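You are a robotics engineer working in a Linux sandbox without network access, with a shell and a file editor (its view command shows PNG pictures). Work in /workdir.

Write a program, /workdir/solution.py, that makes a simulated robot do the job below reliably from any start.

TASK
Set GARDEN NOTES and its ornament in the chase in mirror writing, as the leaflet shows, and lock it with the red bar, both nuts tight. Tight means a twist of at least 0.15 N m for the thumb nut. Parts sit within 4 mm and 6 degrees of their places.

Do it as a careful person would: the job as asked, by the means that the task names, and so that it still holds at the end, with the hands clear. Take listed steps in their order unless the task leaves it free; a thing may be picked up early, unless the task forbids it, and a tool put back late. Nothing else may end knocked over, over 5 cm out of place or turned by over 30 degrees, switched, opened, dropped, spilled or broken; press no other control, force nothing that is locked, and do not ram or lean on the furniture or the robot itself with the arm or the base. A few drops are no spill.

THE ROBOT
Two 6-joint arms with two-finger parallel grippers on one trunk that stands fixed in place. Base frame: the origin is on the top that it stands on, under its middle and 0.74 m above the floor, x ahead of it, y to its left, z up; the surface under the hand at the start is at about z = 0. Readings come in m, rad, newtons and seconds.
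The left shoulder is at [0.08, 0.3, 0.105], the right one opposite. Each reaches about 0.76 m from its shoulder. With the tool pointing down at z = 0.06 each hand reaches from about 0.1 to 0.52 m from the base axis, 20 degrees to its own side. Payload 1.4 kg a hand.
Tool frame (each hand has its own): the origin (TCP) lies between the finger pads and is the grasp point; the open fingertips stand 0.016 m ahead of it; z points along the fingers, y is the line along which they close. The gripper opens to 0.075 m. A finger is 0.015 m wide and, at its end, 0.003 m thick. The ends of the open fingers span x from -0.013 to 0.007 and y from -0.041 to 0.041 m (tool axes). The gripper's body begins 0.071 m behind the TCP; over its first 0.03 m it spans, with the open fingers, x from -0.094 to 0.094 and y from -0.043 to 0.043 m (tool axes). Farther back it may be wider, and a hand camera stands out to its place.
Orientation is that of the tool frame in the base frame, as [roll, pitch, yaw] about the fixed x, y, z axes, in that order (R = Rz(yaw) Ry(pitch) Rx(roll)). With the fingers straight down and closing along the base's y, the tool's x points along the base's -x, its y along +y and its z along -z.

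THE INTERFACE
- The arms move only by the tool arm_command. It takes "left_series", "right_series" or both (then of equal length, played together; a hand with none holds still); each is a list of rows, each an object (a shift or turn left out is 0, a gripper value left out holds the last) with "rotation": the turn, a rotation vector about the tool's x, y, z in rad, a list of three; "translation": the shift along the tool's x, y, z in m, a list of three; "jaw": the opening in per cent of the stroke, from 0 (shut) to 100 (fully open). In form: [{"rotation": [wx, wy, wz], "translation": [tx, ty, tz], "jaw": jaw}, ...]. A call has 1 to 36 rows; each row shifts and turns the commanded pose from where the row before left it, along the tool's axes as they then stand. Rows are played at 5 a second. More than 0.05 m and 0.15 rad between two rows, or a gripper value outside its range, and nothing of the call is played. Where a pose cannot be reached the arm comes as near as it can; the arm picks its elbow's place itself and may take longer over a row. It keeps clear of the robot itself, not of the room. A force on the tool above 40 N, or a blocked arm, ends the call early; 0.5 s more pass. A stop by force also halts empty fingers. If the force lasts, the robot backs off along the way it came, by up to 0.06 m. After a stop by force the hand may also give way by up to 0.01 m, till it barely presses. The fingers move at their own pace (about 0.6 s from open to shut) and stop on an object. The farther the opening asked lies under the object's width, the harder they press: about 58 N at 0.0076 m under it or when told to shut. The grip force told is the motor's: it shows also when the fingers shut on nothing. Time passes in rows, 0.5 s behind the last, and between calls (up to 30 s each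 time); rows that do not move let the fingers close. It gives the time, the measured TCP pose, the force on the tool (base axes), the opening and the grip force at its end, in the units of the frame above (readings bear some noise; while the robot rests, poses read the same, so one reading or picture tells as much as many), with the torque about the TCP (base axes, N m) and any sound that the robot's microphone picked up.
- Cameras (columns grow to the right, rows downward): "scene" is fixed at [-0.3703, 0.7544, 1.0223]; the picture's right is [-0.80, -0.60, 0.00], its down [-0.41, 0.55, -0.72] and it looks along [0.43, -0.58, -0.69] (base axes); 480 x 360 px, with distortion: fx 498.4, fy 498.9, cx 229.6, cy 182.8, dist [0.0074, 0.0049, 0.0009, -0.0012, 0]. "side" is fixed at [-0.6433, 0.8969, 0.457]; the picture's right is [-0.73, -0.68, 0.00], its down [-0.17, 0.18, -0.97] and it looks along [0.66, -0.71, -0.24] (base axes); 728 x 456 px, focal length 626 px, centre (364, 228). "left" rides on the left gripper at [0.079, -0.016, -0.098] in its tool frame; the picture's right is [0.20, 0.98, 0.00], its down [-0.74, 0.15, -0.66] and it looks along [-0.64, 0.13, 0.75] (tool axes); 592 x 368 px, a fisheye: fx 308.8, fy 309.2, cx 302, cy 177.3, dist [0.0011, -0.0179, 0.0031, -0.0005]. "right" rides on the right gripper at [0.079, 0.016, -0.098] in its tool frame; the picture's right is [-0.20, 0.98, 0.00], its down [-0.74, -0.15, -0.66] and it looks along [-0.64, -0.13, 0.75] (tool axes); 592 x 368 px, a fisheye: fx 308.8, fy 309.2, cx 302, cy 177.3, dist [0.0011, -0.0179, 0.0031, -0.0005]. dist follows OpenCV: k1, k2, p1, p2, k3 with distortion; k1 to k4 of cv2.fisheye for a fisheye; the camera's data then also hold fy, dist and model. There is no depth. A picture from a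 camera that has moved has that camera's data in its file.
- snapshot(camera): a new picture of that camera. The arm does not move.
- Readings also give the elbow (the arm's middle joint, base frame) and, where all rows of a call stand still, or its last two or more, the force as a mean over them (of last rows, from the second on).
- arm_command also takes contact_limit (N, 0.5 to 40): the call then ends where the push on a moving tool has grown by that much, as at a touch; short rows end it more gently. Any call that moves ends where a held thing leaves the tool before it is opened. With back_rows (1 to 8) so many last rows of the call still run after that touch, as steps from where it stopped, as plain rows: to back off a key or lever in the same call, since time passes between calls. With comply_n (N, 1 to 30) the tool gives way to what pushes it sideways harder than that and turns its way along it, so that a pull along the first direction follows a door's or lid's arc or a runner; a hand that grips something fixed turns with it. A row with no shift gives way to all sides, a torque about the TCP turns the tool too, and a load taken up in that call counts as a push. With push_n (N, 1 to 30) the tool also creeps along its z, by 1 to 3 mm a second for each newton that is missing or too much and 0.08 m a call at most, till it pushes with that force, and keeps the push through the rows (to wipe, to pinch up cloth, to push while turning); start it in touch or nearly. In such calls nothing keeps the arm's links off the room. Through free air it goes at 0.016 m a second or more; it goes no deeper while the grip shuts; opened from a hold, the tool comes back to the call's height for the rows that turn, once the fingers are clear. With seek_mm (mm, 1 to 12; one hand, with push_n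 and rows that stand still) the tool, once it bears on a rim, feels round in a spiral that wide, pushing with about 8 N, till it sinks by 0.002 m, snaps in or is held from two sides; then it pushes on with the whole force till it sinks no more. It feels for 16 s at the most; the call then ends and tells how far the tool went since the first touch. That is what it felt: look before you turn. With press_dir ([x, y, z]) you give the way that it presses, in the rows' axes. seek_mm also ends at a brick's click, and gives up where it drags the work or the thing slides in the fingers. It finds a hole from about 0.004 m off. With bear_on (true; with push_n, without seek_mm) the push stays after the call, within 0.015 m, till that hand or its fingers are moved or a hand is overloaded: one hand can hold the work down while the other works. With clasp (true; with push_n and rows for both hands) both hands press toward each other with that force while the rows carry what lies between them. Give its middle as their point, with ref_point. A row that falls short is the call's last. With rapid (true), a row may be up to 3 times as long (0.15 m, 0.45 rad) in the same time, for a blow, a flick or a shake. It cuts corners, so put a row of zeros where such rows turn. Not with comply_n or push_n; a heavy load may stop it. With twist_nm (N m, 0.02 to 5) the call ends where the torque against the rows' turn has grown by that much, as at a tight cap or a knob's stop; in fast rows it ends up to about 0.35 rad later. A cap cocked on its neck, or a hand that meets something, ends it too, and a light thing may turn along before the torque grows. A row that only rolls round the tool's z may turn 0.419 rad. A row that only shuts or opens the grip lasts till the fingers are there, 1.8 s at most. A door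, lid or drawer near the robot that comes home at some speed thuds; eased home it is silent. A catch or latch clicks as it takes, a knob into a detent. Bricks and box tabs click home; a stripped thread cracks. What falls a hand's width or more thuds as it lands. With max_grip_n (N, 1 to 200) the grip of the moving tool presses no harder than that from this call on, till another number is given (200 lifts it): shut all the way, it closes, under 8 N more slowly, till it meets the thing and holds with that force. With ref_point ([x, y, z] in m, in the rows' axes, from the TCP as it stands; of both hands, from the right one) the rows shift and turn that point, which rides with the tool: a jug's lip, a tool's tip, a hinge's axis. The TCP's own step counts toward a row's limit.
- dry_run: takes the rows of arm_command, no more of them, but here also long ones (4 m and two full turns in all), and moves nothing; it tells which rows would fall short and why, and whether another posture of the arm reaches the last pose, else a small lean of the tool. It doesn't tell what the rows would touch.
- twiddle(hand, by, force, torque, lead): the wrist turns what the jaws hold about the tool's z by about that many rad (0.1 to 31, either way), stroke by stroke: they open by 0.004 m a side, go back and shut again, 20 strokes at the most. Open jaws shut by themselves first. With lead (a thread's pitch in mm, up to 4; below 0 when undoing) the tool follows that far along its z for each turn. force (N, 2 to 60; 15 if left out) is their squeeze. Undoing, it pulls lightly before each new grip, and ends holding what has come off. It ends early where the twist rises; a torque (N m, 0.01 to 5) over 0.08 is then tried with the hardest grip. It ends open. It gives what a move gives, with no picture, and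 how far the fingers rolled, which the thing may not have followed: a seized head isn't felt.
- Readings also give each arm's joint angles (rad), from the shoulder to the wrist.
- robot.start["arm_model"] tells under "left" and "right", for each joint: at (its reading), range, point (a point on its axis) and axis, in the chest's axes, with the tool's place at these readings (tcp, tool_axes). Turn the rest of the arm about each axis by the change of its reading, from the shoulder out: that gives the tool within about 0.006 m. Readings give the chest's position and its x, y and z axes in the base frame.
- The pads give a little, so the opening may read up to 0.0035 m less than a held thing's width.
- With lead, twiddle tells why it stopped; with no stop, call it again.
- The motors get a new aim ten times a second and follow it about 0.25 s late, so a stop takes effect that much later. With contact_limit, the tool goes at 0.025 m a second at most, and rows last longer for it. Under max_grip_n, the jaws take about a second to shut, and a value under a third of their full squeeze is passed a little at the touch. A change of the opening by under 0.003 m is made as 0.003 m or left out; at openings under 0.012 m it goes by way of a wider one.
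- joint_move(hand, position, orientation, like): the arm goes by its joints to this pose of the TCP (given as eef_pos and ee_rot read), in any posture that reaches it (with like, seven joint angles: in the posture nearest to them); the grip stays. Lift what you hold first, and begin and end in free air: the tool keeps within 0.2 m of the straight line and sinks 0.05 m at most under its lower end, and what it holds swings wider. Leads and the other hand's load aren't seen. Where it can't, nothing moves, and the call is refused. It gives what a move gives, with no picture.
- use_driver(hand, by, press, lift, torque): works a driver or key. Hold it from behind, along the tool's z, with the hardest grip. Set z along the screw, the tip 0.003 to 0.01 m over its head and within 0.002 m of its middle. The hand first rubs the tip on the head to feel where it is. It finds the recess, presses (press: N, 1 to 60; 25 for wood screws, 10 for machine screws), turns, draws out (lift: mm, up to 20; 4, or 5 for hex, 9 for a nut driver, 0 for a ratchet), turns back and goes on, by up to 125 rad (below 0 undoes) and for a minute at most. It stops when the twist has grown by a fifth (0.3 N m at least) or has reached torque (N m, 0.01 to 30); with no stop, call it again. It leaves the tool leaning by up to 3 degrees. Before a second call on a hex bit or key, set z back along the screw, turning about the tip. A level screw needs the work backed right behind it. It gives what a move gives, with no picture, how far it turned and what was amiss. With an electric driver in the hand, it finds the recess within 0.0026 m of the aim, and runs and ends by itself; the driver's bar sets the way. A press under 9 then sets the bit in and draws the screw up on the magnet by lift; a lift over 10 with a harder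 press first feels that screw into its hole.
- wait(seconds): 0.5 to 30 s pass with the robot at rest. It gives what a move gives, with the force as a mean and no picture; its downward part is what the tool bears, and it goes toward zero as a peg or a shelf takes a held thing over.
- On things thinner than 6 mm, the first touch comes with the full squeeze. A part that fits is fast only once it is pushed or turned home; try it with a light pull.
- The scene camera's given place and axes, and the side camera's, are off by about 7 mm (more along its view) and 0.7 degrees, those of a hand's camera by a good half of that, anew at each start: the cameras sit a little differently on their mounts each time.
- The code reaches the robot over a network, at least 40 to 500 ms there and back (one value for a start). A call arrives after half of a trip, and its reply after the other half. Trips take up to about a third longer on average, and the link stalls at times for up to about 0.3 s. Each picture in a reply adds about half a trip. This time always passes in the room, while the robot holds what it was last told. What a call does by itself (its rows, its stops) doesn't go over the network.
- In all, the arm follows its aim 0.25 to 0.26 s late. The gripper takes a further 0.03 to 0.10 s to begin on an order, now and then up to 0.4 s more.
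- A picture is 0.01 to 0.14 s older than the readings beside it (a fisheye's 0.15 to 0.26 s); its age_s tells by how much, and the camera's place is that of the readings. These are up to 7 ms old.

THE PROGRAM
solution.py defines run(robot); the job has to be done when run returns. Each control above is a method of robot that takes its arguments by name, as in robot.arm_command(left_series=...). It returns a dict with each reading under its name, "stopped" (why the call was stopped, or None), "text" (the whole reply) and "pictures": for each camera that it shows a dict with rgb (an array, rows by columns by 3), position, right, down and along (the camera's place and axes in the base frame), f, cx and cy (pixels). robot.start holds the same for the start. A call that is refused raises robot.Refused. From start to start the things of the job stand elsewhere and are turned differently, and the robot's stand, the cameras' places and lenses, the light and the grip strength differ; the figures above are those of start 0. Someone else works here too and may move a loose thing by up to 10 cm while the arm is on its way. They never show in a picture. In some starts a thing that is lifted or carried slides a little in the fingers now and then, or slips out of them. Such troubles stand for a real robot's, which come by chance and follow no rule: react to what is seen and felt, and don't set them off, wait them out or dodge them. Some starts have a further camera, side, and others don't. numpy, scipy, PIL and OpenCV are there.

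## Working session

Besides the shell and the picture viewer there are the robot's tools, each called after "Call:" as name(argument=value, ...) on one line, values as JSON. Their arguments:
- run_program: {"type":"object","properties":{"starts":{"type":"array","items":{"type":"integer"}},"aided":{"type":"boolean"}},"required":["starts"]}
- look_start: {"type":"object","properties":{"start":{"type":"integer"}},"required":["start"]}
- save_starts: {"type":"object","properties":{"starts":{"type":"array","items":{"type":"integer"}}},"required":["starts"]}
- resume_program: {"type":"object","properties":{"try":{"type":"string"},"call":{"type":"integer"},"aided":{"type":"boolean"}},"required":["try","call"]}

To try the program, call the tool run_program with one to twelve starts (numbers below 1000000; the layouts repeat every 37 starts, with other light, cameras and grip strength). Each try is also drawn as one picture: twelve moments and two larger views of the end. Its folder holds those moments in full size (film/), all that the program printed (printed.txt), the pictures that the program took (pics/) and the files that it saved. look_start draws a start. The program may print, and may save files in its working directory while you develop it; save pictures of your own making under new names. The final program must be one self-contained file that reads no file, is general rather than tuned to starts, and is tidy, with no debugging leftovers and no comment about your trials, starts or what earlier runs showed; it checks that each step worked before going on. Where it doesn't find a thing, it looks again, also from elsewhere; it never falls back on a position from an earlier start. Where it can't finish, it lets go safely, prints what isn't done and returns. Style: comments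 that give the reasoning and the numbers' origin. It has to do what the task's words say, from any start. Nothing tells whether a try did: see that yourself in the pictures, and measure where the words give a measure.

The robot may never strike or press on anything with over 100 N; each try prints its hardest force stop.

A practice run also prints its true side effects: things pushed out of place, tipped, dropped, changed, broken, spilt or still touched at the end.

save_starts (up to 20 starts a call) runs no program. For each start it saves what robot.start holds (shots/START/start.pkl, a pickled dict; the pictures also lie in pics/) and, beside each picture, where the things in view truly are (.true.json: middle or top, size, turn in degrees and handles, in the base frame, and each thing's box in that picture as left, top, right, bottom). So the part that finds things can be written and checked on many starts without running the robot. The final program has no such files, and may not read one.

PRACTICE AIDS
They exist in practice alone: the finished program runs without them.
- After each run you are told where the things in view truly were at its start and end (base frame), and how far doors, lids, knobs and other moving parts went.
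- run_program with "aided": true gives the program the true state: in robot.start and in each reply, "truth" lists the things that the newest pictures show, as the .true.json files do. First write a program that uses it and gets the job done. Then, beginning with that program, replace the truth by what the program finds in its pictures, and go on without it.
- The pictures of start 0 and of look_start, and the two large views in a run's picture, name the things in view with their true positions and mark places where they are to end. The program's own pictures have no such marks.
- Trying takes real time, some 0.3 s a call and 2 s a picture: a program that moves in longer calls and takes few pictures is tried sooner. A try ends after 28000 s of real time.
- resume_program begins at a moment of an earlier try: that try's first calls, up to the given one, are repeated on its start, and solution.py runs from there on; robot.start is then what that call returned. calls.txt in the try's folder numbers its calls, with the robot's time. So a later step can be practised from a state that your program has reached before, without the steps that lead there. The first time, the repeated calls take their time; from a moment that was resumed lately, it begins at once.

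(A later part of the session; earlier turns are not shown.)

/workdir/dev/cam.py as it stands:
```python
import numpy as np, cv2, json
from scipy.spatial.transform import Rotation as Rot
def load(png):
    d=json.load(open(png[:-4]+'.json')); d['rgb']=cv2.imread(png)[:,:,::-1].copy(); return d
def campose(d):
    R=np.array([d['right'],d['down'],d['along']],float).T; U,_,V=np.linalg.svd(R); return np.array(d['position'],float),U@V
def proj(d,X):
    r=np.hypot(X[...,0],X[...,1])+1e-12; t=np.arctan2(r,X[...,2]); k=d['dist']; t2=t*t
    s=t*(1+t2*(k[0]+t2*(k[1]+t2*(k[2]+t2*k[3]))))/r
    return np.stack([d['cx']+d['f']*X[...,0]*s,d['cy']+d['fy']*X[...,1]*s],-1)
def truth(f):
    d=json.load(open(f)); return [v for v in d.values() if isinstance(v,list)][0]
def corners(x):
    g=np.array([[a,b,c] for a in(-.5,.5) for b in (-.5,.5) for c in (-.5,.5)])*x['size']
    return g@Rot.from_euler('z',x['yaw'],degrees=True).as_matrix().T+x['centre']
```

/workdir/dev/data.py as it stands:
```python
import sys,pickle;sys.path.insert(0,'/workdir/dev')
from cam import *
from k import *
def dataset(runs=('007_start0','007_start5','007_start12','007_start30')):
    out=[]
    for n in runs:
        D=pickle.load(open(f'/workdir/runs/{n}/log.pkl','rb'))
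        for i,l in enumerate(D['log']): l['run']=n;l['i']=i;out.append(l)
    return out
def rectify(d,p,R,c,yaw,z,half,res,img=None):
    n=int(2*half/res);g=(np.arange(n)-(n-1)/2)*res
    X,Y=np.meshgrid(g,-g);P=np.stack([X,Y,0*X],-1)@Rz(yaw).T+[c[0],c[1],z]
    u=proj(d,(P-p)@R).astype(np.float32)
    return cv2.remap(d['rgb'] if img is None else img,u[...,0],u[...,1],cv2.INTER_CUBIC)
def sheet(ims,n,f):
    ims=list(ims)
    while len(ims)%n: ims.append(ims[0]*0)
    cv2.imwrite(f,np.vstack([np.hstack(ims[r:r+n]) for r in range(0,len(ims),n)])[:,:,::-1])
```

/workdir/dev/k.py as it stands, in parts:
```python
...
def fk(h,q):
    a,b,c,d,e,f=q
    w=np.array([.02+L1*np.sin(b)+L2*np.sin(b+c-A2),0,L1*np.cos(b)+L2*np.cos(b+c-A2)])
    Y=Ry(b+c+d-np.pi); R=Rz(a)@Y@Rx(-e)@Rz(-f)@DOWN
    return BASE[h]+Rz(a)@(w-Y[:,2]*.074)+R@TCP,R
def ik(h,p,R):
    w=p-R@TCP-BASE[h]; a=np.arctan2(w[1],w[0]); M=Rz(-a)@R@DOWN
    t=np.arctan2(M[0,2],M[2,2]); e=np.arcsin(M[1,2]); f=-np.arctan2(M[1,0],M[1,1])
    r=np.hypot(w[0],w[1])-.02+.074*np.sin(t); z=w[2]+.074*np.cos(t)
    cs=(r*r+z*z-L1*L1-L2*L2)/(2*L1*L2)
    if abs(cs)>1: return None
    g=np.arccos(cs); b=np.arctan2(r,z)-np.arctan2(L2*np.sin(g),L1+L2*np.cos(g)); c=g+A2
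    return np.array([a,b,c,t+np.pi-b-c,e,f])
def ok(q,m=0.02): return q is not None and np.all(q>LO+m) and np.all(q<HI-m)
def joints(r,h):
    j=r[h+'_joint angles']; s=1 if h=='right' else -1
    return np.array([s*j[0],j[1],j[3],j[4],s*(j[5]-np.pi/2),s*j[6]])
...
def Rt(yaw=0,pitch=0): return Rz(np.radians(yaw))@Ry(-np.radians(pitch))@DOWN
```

View /tmp/m1.png

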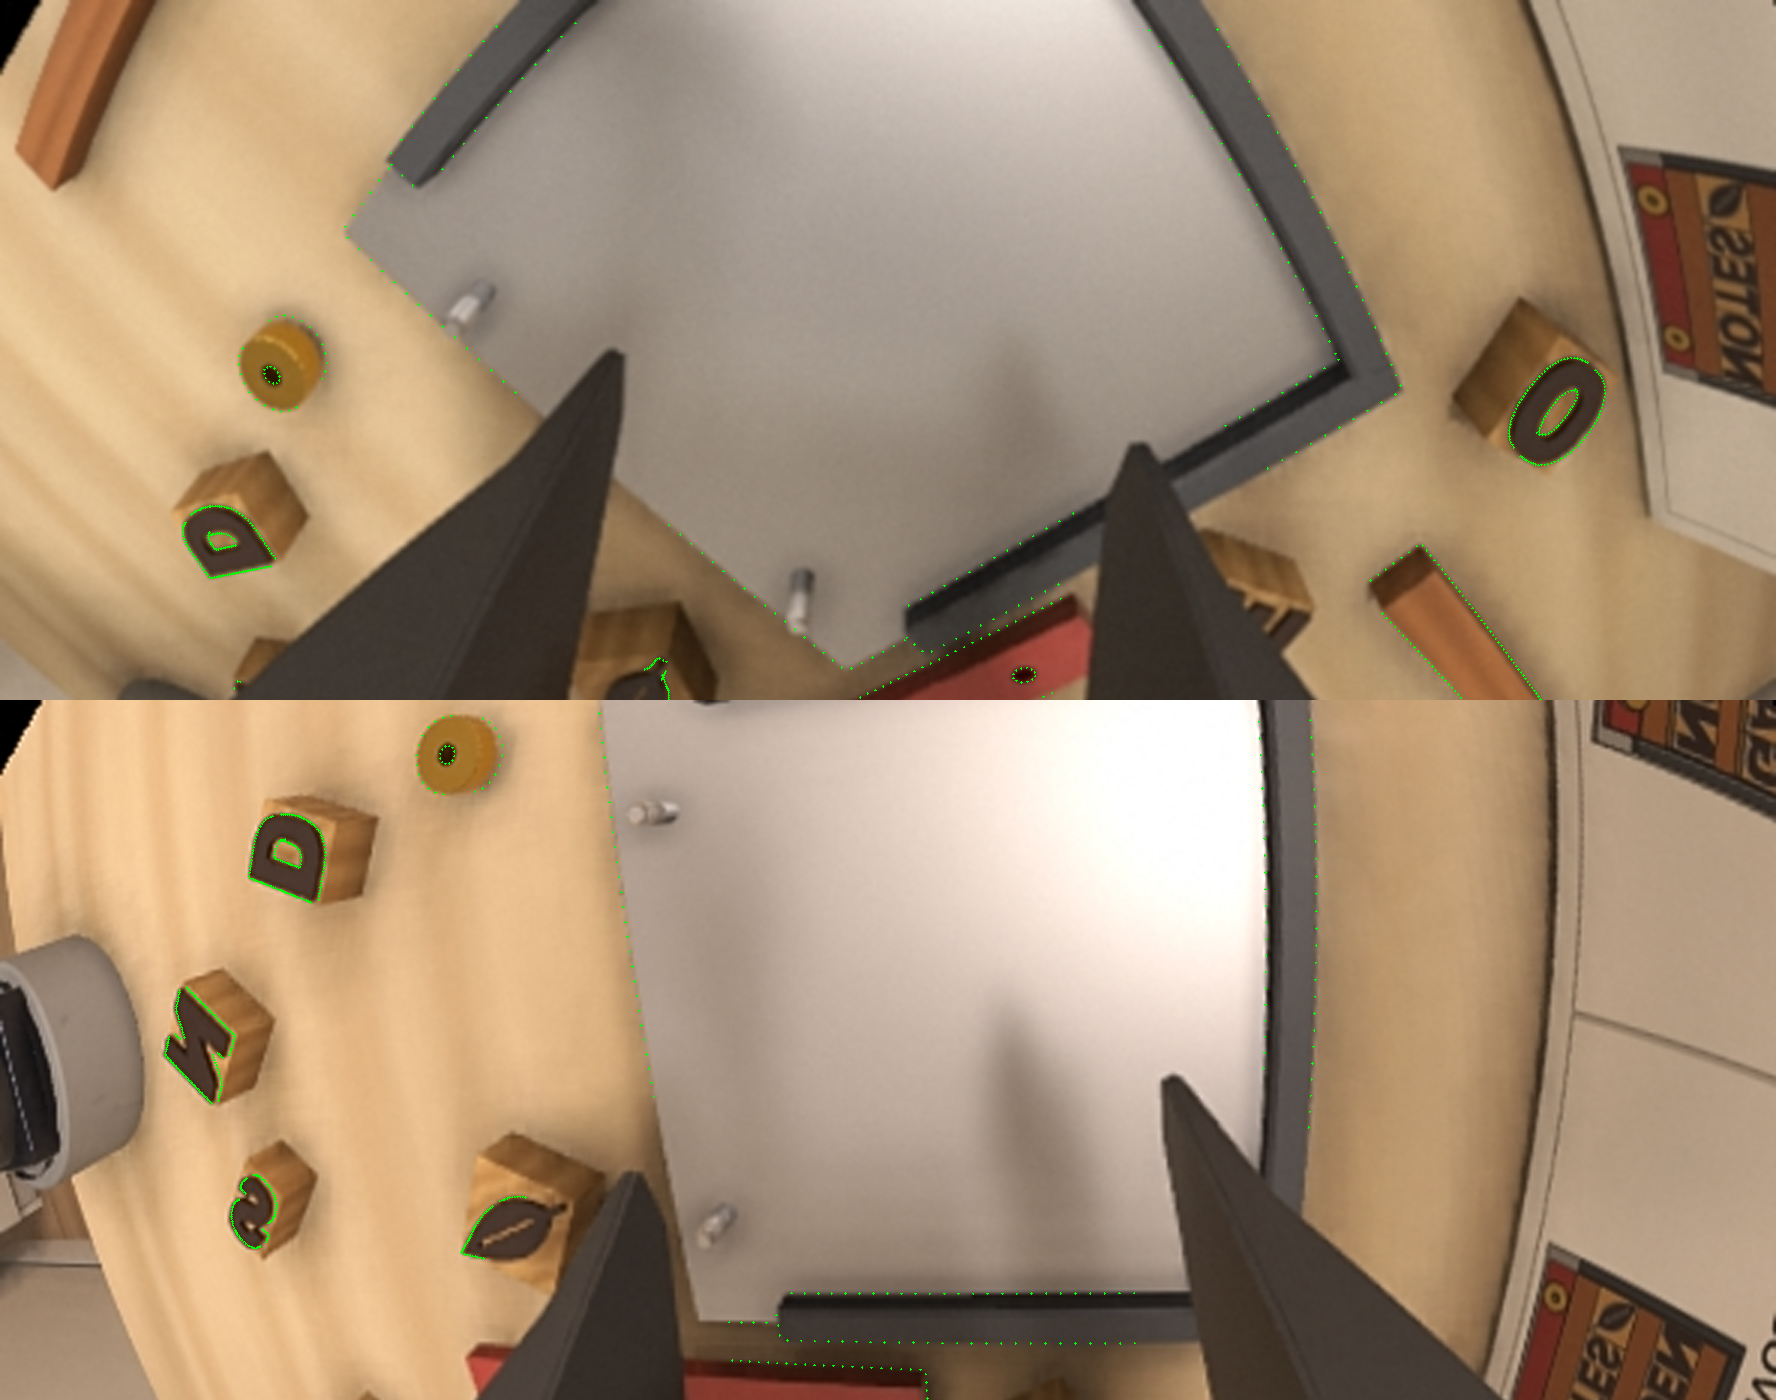

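```bash
cd /workdir; cat dev/k.py > solution.py; cat >> solution.py <<'E'
def run(robot):
    log=[]
    def jm(h,p,R,jaw=None):
        q=ik(h,np.array(p),R)
        if not ok(q): print('noik',h,p,q); return
        try: r=robot.joint_move(hand=h,position=list(map(float,p)),orientation=list(map(float,Rot.from_matrix(R).as_euler('xyz'))))
        except robot.Refused as e: print('refused',p,q,e); return
        row={'translation':[0,0,0]}
        if jaw is not None: row['jaw']=jaw
        r=robot.arm_command(**{h+'_series':[row]*3}); r['cmd']=q
        return r
    def snap(h,r,tag):
        s=robot.snapshot(camera=h); log.append(dict(h=h,r=r,pic=s['pictures'][h],tag=tag,truth=s.get('truth')))
    for h,s in (('right',1),('left',-1)):
        for a in (0,25,50):
            for jaw in (0,45,100):
                r=jm(h,*fk(h,[s*np.radians(a+jaw*.15),0.05,1.58,1.51,s*np.radians(-25),s*np.radians(90)]),jaw)
                if r: snap(h,r,'survey')
        jm(h,*fk(h,[0,0.05,1.58,1.51,0,0]))
    if robot.start['left_eef_pos'][2]<0.13 and robot.start['left_eef_pos'][2]>0.129:
      for x in (0.3,):
        jm('left',[x,0.05,0.115],Rt(-90,40),100)
        for yaw,jaw in ((0,0),(45,0),(90,0),(135,0),(0,100),(45,100),(90,100),(135,100)):
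            r=jm('right',[x,-0.08,0.075],Rt(yaw,0),jaw)
            if r: snap('left',r,'side')
    pickle.dump(dict(log=log,start=robot.start),open('log.pkl','wb'))
E
```

```text
(no output)
```

Call:
run_program(starts=[0,2,33], aided=true)

```text
start 0: the program ran to its end; ended at 73 s after 76 calls; force stops 0; side effects: none; picture: runs/008_start0/film.png
truly, at the start (base frame, m): type chase middle [0.375, -0.03, 0.013], turned -90.0 degrees; spacing stick middle [0.314, 0.156, 0.007], turned 1.0 degrees; letter g block middle [0.253, -0.224, 0.012], turned -4.0 degrees; letter a block middle [0.477, 0.105, 0.012], turned 167.0 degrees; letter r block middle [0.124, -0.184, 0.012], turned 136.0 degrees; letter d block middle [0.185, 0.041, 0.012], turned -117.0 degrees; letter e block middle [0.271, 0.222, 0.012], turned 113.0 degrees; letter n block middle [0.421, -0.417, 0.012], turned -118.0 degrees; spacing stick middle [0.332, 0.347, 0.007], turned 173.0 degrees; letter n block middle [0.118, -0.011, 0.012], turned 47.0 degrees; letter o block middle [0.497, -0.15, 0.012], turned -58.0 degrees; letter t block middle [0.423, 0.239, 0.012], turned -170.0 degrees; letter e block middle [0.397, -0.163, 0.012], turned -150.0 degrees; letter s block middle [0.123, -0.074, 0.012], turned -45.0 degrees; leaf block middle [0.242, -0.083, 0.012], turned 63.0 degrees; spacing stick middle [0.457, -0.273, 0.007], turned -78.0 degrees
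truly, at the end (base frame, m): type chase middle [0.375, -0.03, 0.013], turned -90.0 degrees; spacing stick middle [0.314, 0.156, 0.007], turned 1.0 degrees; letter g block middle [0.253, -0.224, 0.012], turned -4.0 degrees; letter a block middle [0.477, 0.105, 0.012], turned 167.0 degrees; letter r block middle [0.124, -0.184, 0.012], turned 136.0 degrees; letter d block middle [0.185, 0.041, 0.012], turned -117.0 degrees; letter e block middle [0.271, 0.222, 0.012], turned 113.0 degrees; letter n block middle [0.421, -0.417, 0.012], turned -118.0 degrees; spacing stick middle [0.332, 0.347, 0.007], turned 173.0 degrees; letter n block middle [0.118, -0.011, 0.012], turned 47.0 degrees; letter o block middle [0.497, -0.15, 0.012], turned -58.0 degrees; letter t block middle [0.423, 0.239, 0.012], turned -170.0 degrees; letter e block middle [0.397, -0.163, 0.012], turned -150.0 degrees; letter s block middle [0.123, -0.074, 0.012], turned -45.0 degrees; leaf block middle [0.242, -0.083, 0.012], turned 63.0 degrees; spacing stick middle [0.457, -0.273, 0.007], turned -78.0 degrees
refused [0.3, -0.08, 0.075] [ 0.83298127  0.3379972   1.62725686  1.1763386   0.         -0.73781506] it found no way there; nothing moved
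refused [0.3, -0.08, 0.075] [ 0.87693597  0.22471214  1.77393367  1.14294685  0.         -1.47925852] it found no way there; nothing moved
refused [0.3, -0.08, 0.075] [ 0.83298127  0.3379972   1.62725686  1.1763386   0.         -0.73781506] it found no way there; nothing moved
refused [0.3, -0.08, 0.075] [ 0.87693597  0.22471214  1.77393367  1.14294685  0.         -1.47925852] it found no way there; nothing moved

start 2: the program ran to its end; ended at 64 s after 58 calls; force stops 0; side effects: none; picture: runs/008_start2/film.png
truly, at the start (base frame, m): type chase middle [0.375, -0.03, 0.013], turned -90.0 degrees; spacing stick middle [0.3, 0.207, 0.007], turned -10.0 degrees; letter g block middle [0.158, -0.052, 0.012], turned -38.0 degrees; letter a block middle [0.494, 0.077, 0.012], turned -114.0 degrees; letter r block middle [0.207, -0.333, 0.012], turned -48.0 degrees; letter d block middle [0.383, 0.108, 0.012], turned 134.0 degrees; letter e block middle [0.454, 0.15, 0.012], turned 2.0 degrees; letter n block middle [0.275, -0.219, 0.012], turned 133.0 degrees; spacing stick middle [0.319, 0.322, 0.007], turned -21.0 degrees; letter n block middle [0.299, 0.144, 0.012], turned -7.0 degrees; letter o block middle [0.233, -0.273, 0.012], turned 85.0 degrees; letter t block middle [0.211, 0.016, 0.012], turned 170.0 degrees; letter e block middle [0.23, -0.155, 0.012], turned -121.0 degrees; letter s block middle [0.472, -0.165, 0.012], turned 5.0 degrees; leaf block middle [0.426, 0.234, 0.012], turned -103.0 degrees; spacing stick middle [0.364, -0.26, 0.007], turned 87.0 degrees
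truly, at the end (base frame, m): type chase middle [0.375, -0.03, 0.013], turned -90.0 degrees; spacing stick middle [0.3, 0.207, 0.007], turned -10.0 degrees; letter g block middle [0.158, -0.052, 0.012], turned -38.0 degrees; letter a block middle [0.494, 0.077, 0.012], turned -114.0 degrees; letter r block middle [0.207, -0.333, 0.012], turned -48.0 degrees; letter d block middle [0.383, 0.108, 0.012], turned 134.0 degrees; letter e block middle [0.454, 0.15, 0.012], turned 2.0 degrees; letter n block middle [0.275, -0.219, 0.012], turned 133.0 degrees; spacing stick middle [0.319, 0.322, 0.007], turned -21.0 degrees; letter n block middle [0.299, 0.144, 0.012], turned -7.0 degrees; letter o block middle [0.233, -0.273, 0.012], turned 85.0 degrees; letter t block middle [0.211, 0.016, 0.012], turned 170.0 degrees; letter e block middle [0.23, -0.155, 0.012], turned -121.0 degrees; letter s block middle [0.472, -0.165, 0.012], turned 5.0 degrees; leaf block middle [0.426, 0.234, 0.012], turned -103.0 degrees; spacing stick middle [0.364, -0.26, 0.007], turned 87.0 degrees

start 33: the program ran to its end; ended at 52 s after 58 calls; force stops 0; side effects: none; picture: runs/008_start33/film.png
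truly, at the start (base frame, m): type chase middle [0.402, -0.066, 0.013], turned 178.0 degrees; spacing stick middle [0.444, 0.263, 0.007], turned -176.0 degrees; letter g block middle [0.376, -0.239, 0.012], turned -176.0 degrees; letter a block middle [0.442, 0.121, 0.012], turned 90.0 degrees; letter r block middle [0.388, 0.078, 0.012], turned -33.0 degrees; letter d block middle [0.126, 0.136, 0.012], turned -62.0 degrees; letter e block middle [0.315, 0.07, 0.012], turned 69.0 degrees; letter n block middle [0.249, -0.221, 0.012], turned 156.0 degrees; spacing stick middle [0.414, 0.357, 0.007], turned 11.0 degrees; letter n block middle [0.153, -0.058, 0.012], turned -134.0 degrees; letter o block middle [0.314, -0.347, 0.012], turned -36.0 degrees; letter t block middle [0.18, 0.369, 0.012], turned 33.0 degrees; letter e block middle [0.242, -0.02, 0.012], turned 15.0 degrees; letter s block middle [0.148, -0.217, 0.012], turned -158.0 degrees; leaf block middle [0.253, 0.145, 0.012], turned 99.0 degrees; spacing stick middle [0.463, -0.347, 0.007], turned -101.0 degrees
truly, at the end (base frame, m): type chase middle [0.402, -0.066, 0.013], turned 178.0 degrees; spacing stick middle [0.444, 0.263, 0.007], turned -176.0 degrees; letter g block middle [0.376, -0.239, 0.012], turned -176.0 degrees; letter a block middle [0.442, 0.121, 0.012], turned 90.0 degrees; letter r block middle [0.388, 0.078, 0.012], turned -33.0 degrees; letter d block middle [0.126, 0.136, 0.012], turned -62.0 degrees; letter e block middle [0.315, 0.07, 0.012], turned 69.0 degrees; letter n block middle [0.249, -0.221, 0.012], turned 156.0 degrees; spacing stick middle [0.414, 0.357, 0.007], turned 11.0 degrees; letter n block middle [0.153, -0.058, 0.012], turned -134.0 degrees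; letter o block middle [0.314, -0.347, 0.012], turned -36.0 degrees; letter t block middle [0.18, 0.369, 0.012], turned 33.0 degrees; letter e block middle [0.242, -0.02, 0.012], turned 15.0 degrees; letter s block middle [0.148, -0.217, 0.012], turned -158.0 degrees; leaf block middle [0.253, 0.145, 0.012], turned 99.0 degrees; spacing stick middle [0.463, -0.347, 0.007], turned -101.0 degrees
```

```bash
cd /workdir
cd dev; python3 - <<'E'
from data import *
L=dataset(['008_start0'])
ims=[cv2.resize(np.clip(cv2.rotate(l['pic']['rgb'],cv2.ROTATE_180)[20:340,140:460]*1.7,0,255).astype(np.uint8),None,fx=1.8,fy=1.8,interpolation=cv2.INTER_CUBIC) for l in L if l['tag']=='side']
sheet(ims,2,'/tmp/m1.png')
np.set_printoptions(precision=3,suppress=True)
E=np.array([joints(l['r'],l['h'])-l['r']['cmd'] for l in dataset()]);print('cmd err mean',E.mean(0),'sd',E.std(0),'max',abs(E).max(0))
print([l['r'][l['h']+'_gripper_width'] for l in L])
E
```

```text
cmd err mean [ 0.001  0.002 -0.002 -0.    -0.     0.005] sd [0.03  0.019 0.025 0.014 0.009 0.048] max [0.273 0.196 0.261 0.104 0.048 0.41 ]
[0.0, 0.034, 0.0749, 0.0, 0.034, 0.0751, 0.0, 0.034, 0.0745, 0.0, 0.034, 0.0751, 0.0, 0.034, 0.0751, 0.0, 0.034, 0.0751, 0.0751, 0.0751, 0.0751, 0.0751]
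```

View /tmp/m1.png

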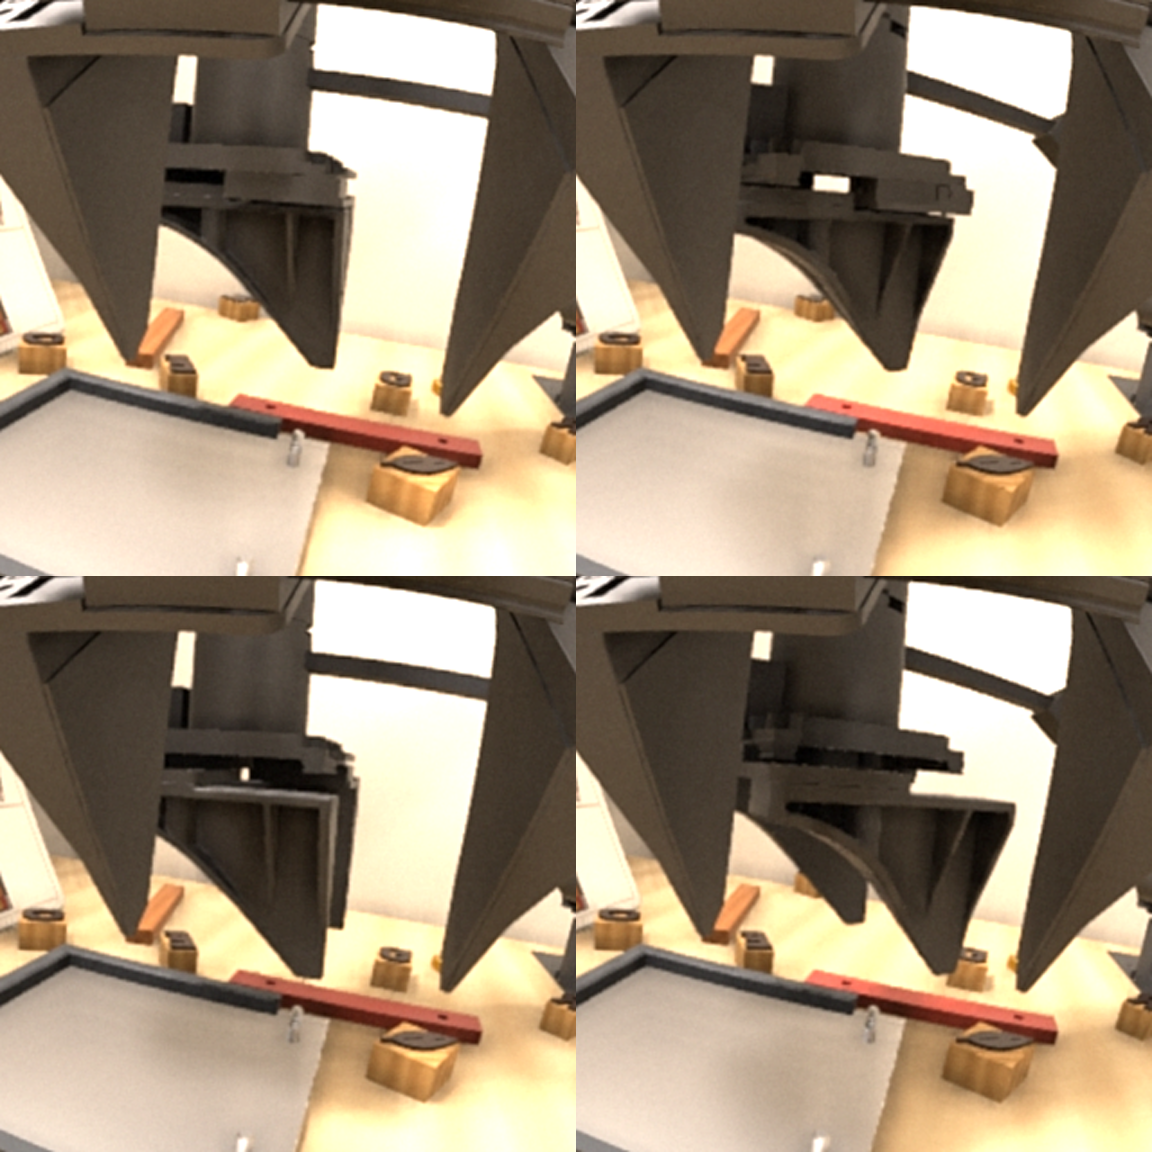

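```bash
cd /workdir; ls; ls dev; ls /tmp/*.pkl; wc -l dev/*.py
```

```text
dev
pics
runs
shots
solution.py
start0
boot.py
boxfit.py
cam.py
data.py
geo.py
glyph0.py
k.py
kfit.py
kin0.py
prof.py
reinit.py
v0.py
/tmp/boot.pkl
/tmp/boot2.pkl
/tmp/boot3.pkl
/tmp/worlds.pkl
   27 dev/boot.py
    7 dev/boxfit.py
   15 dev/cam.py
   18 dev/data.py
  113 dev/geo.py
   18 dev/glyph0.py
   28 dev/k.py
   40 dev/kfit.py
   18 dev/kin0.py
   16 dev/prof.py
   38 dev/reinit.py
  113 dev/v0.py
  451 total
```

```bash
cd /workdir; cat dev/k.py; cat dev/cam.py; cat dev/data.py
```

```text
import numpy as np, time, pickle, os, sys
from scipy.spatial.transform import Rotation as Rot
DOWN=np.diag([-1.,1,-1])
def Rx(a): c,s=np.cos(a),np.sin(a); return np.array([[1,0,0],[0,c,-s],[0,s,c]])
def Ry(a): c,s=np.cos(a),np.sin(a); return np.array([[c,0,s],[0,1,0],[-s,0,c]])
def Rz(a): c,s=np.cos(a),np.sin(a); return np.array([[c,-s,0],[s,c,0],[0,0,1]])
BASE={'left':np.array([.06,.3,.105]),'right':np.array([.06,-.3,.105])}
LO=np.array([-2.58,-1.535,.035,-1.535,-1.535,-2.059]);HI=np.array([2.58,2.059,3.054,1.535,1.535,2.059])
TCP=np.array([.044,0,.1663]);L1=.264;L2=np.hypot(.245,.06);A2=np.arctan2(.06,.245)
def fk(h,q):
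    a,b,c,d,e,f=q
    w=np.array([.02+L1*np.sin(b)+L2*np.sin(b+c-A2),0,L1*np.cos(b)+L2*np.cos(b+c-A2)])
    Y=Ry(b+c+d-np.pi); R=Rz(a)@Y@Rx(-e)@Rz(-f)@DOWN
    return BASE[h]+Rz(a)@(w-Y[:,2]*.074)+R@TCP,R
def ik(h,p,R):
    w=p-R@TCP-BASE[h]; a=np.arctan2(w[1],w[0]); M=Rz(-a)@R@DOWN
    t=np.arctan2(M[0,2],M[2,2]); e=np.arcsin(M[1,2]); f=-np.arctan2(M[1,0],M[1,1])
    r=np.hypot(w[0],w[1])-.02+.074*np.sin(t); z=w[2]+.074*np.cos(t)
    cs=(r*r+z*z-L1*L1-L2*L2)/(2*L1*L2)
    if abs(cs)>1: return None
    g=np.arccos(cs); b=np.arctan2(r,z)-np.arctan2(L2*np.sin(g),L1+L2*np.cos(g)); c=g+A2
    return np.array([a,b,c,t+np.pi-b-c,e,f])
def ok(q,m=0.02): return q is not None and np.all(q>LO+m) and np.all(q<HI-m)
def joints(r,h):
    j=r[h+'_joint angles']; s=1 if h=='right' else -1
    return np.array([s*j[0],j[1],j[3],j[4],s*(j[5]-np.pi/2),s*j[6]])
def pose(r,h): return np.array(r[h+'_eef_pos']),Rot.from_euler('xyz',r[h+'_ee_rot']).as_matrix()
def Rt(yaw=0,pitch=0): return Rz(np.radians(yaw))@Ry(-np.radians(pitch))@DOWN
import numpy as np, cv2, json
from scipy.spatial.transform import Rotation as Rot
def load(png):
    d=json.load(open(png[:-4]+'.json')); d['rgb']=cv2.imread(png)[:,:,::-1].copy(); return d
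def campose(d):
    R=np.array([d['right'],d['down'],d['along']],float).T; U,_,V=np.linalg.svd(R); return np.array(d['position'],float),U@V
def proj(d,X):
    r=np.hypot(X[...,0],X[...,1])+1e-12; t=np.arctan2(r,X[...,2]); k=d['dist']; t2=t*t
    s=t*(1+t2*(k[0]+t2*(k[1]+t2*(k[2]+t2*k[3]))))/r
    return np.stack([d['cx']+d['f']*X[...,0]*s,d['cy']+d['fy']*X[...,1]*s],-1)
def truth(f):
    d=json.load(open(f)); return [v for v in d.values() if isinstance(v,list)][0]
def corners(x):
    g=np.array([[a,b,c] for a in(-.5,.5) for b in (-.5,.5) for c in (-.5,.5)])*x['size']
    return g@Rot.from_euler('z',x['yaw'],degrees=True).as_matrix().T+x['centre']
import sys,pickle;sys.path.insert(0,'/workdir/dev')
from cam import *
from k import *
def dataset(runs=('007_start0','007_start5','007_start12','007_start30')):
    out=[]
    for n in runs:
        D=pickle.load(open(f'/workdir/runs/{n}/log.pkl','rb'))
        for i,l in enumerate(D['log']): l['run']=n;l['i']=i;out.append(l)
    return out
def rectify(d,p,R,c,yaw,z,half,res,img=None):
    n=int(2*half/res);g=(np.arange(n)-(n-1)/2)*res
    X,Y=np.meshgrid(g,-g);P=np.stack([X,Y,0*X],-1)@Rz(yaw).T+[c[0],c[1],z]
    u=proj(d,(P-p)@R).astype(np.float32)
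    return cv2.remap(d['rgb'] if img is None else img,u[...,0],u[...,1],cv2.INTER_CUBIC)
def sheet(ims,n,f):
    ims=list(ims)
    while len(ims)%n: ims.append(ims[0]*0)
    cv2.imwrite(f,np.vstack([np.hstack(ims[r:r+n]) for r in range(0,len(ims),n)])[:,:,::-1])
```

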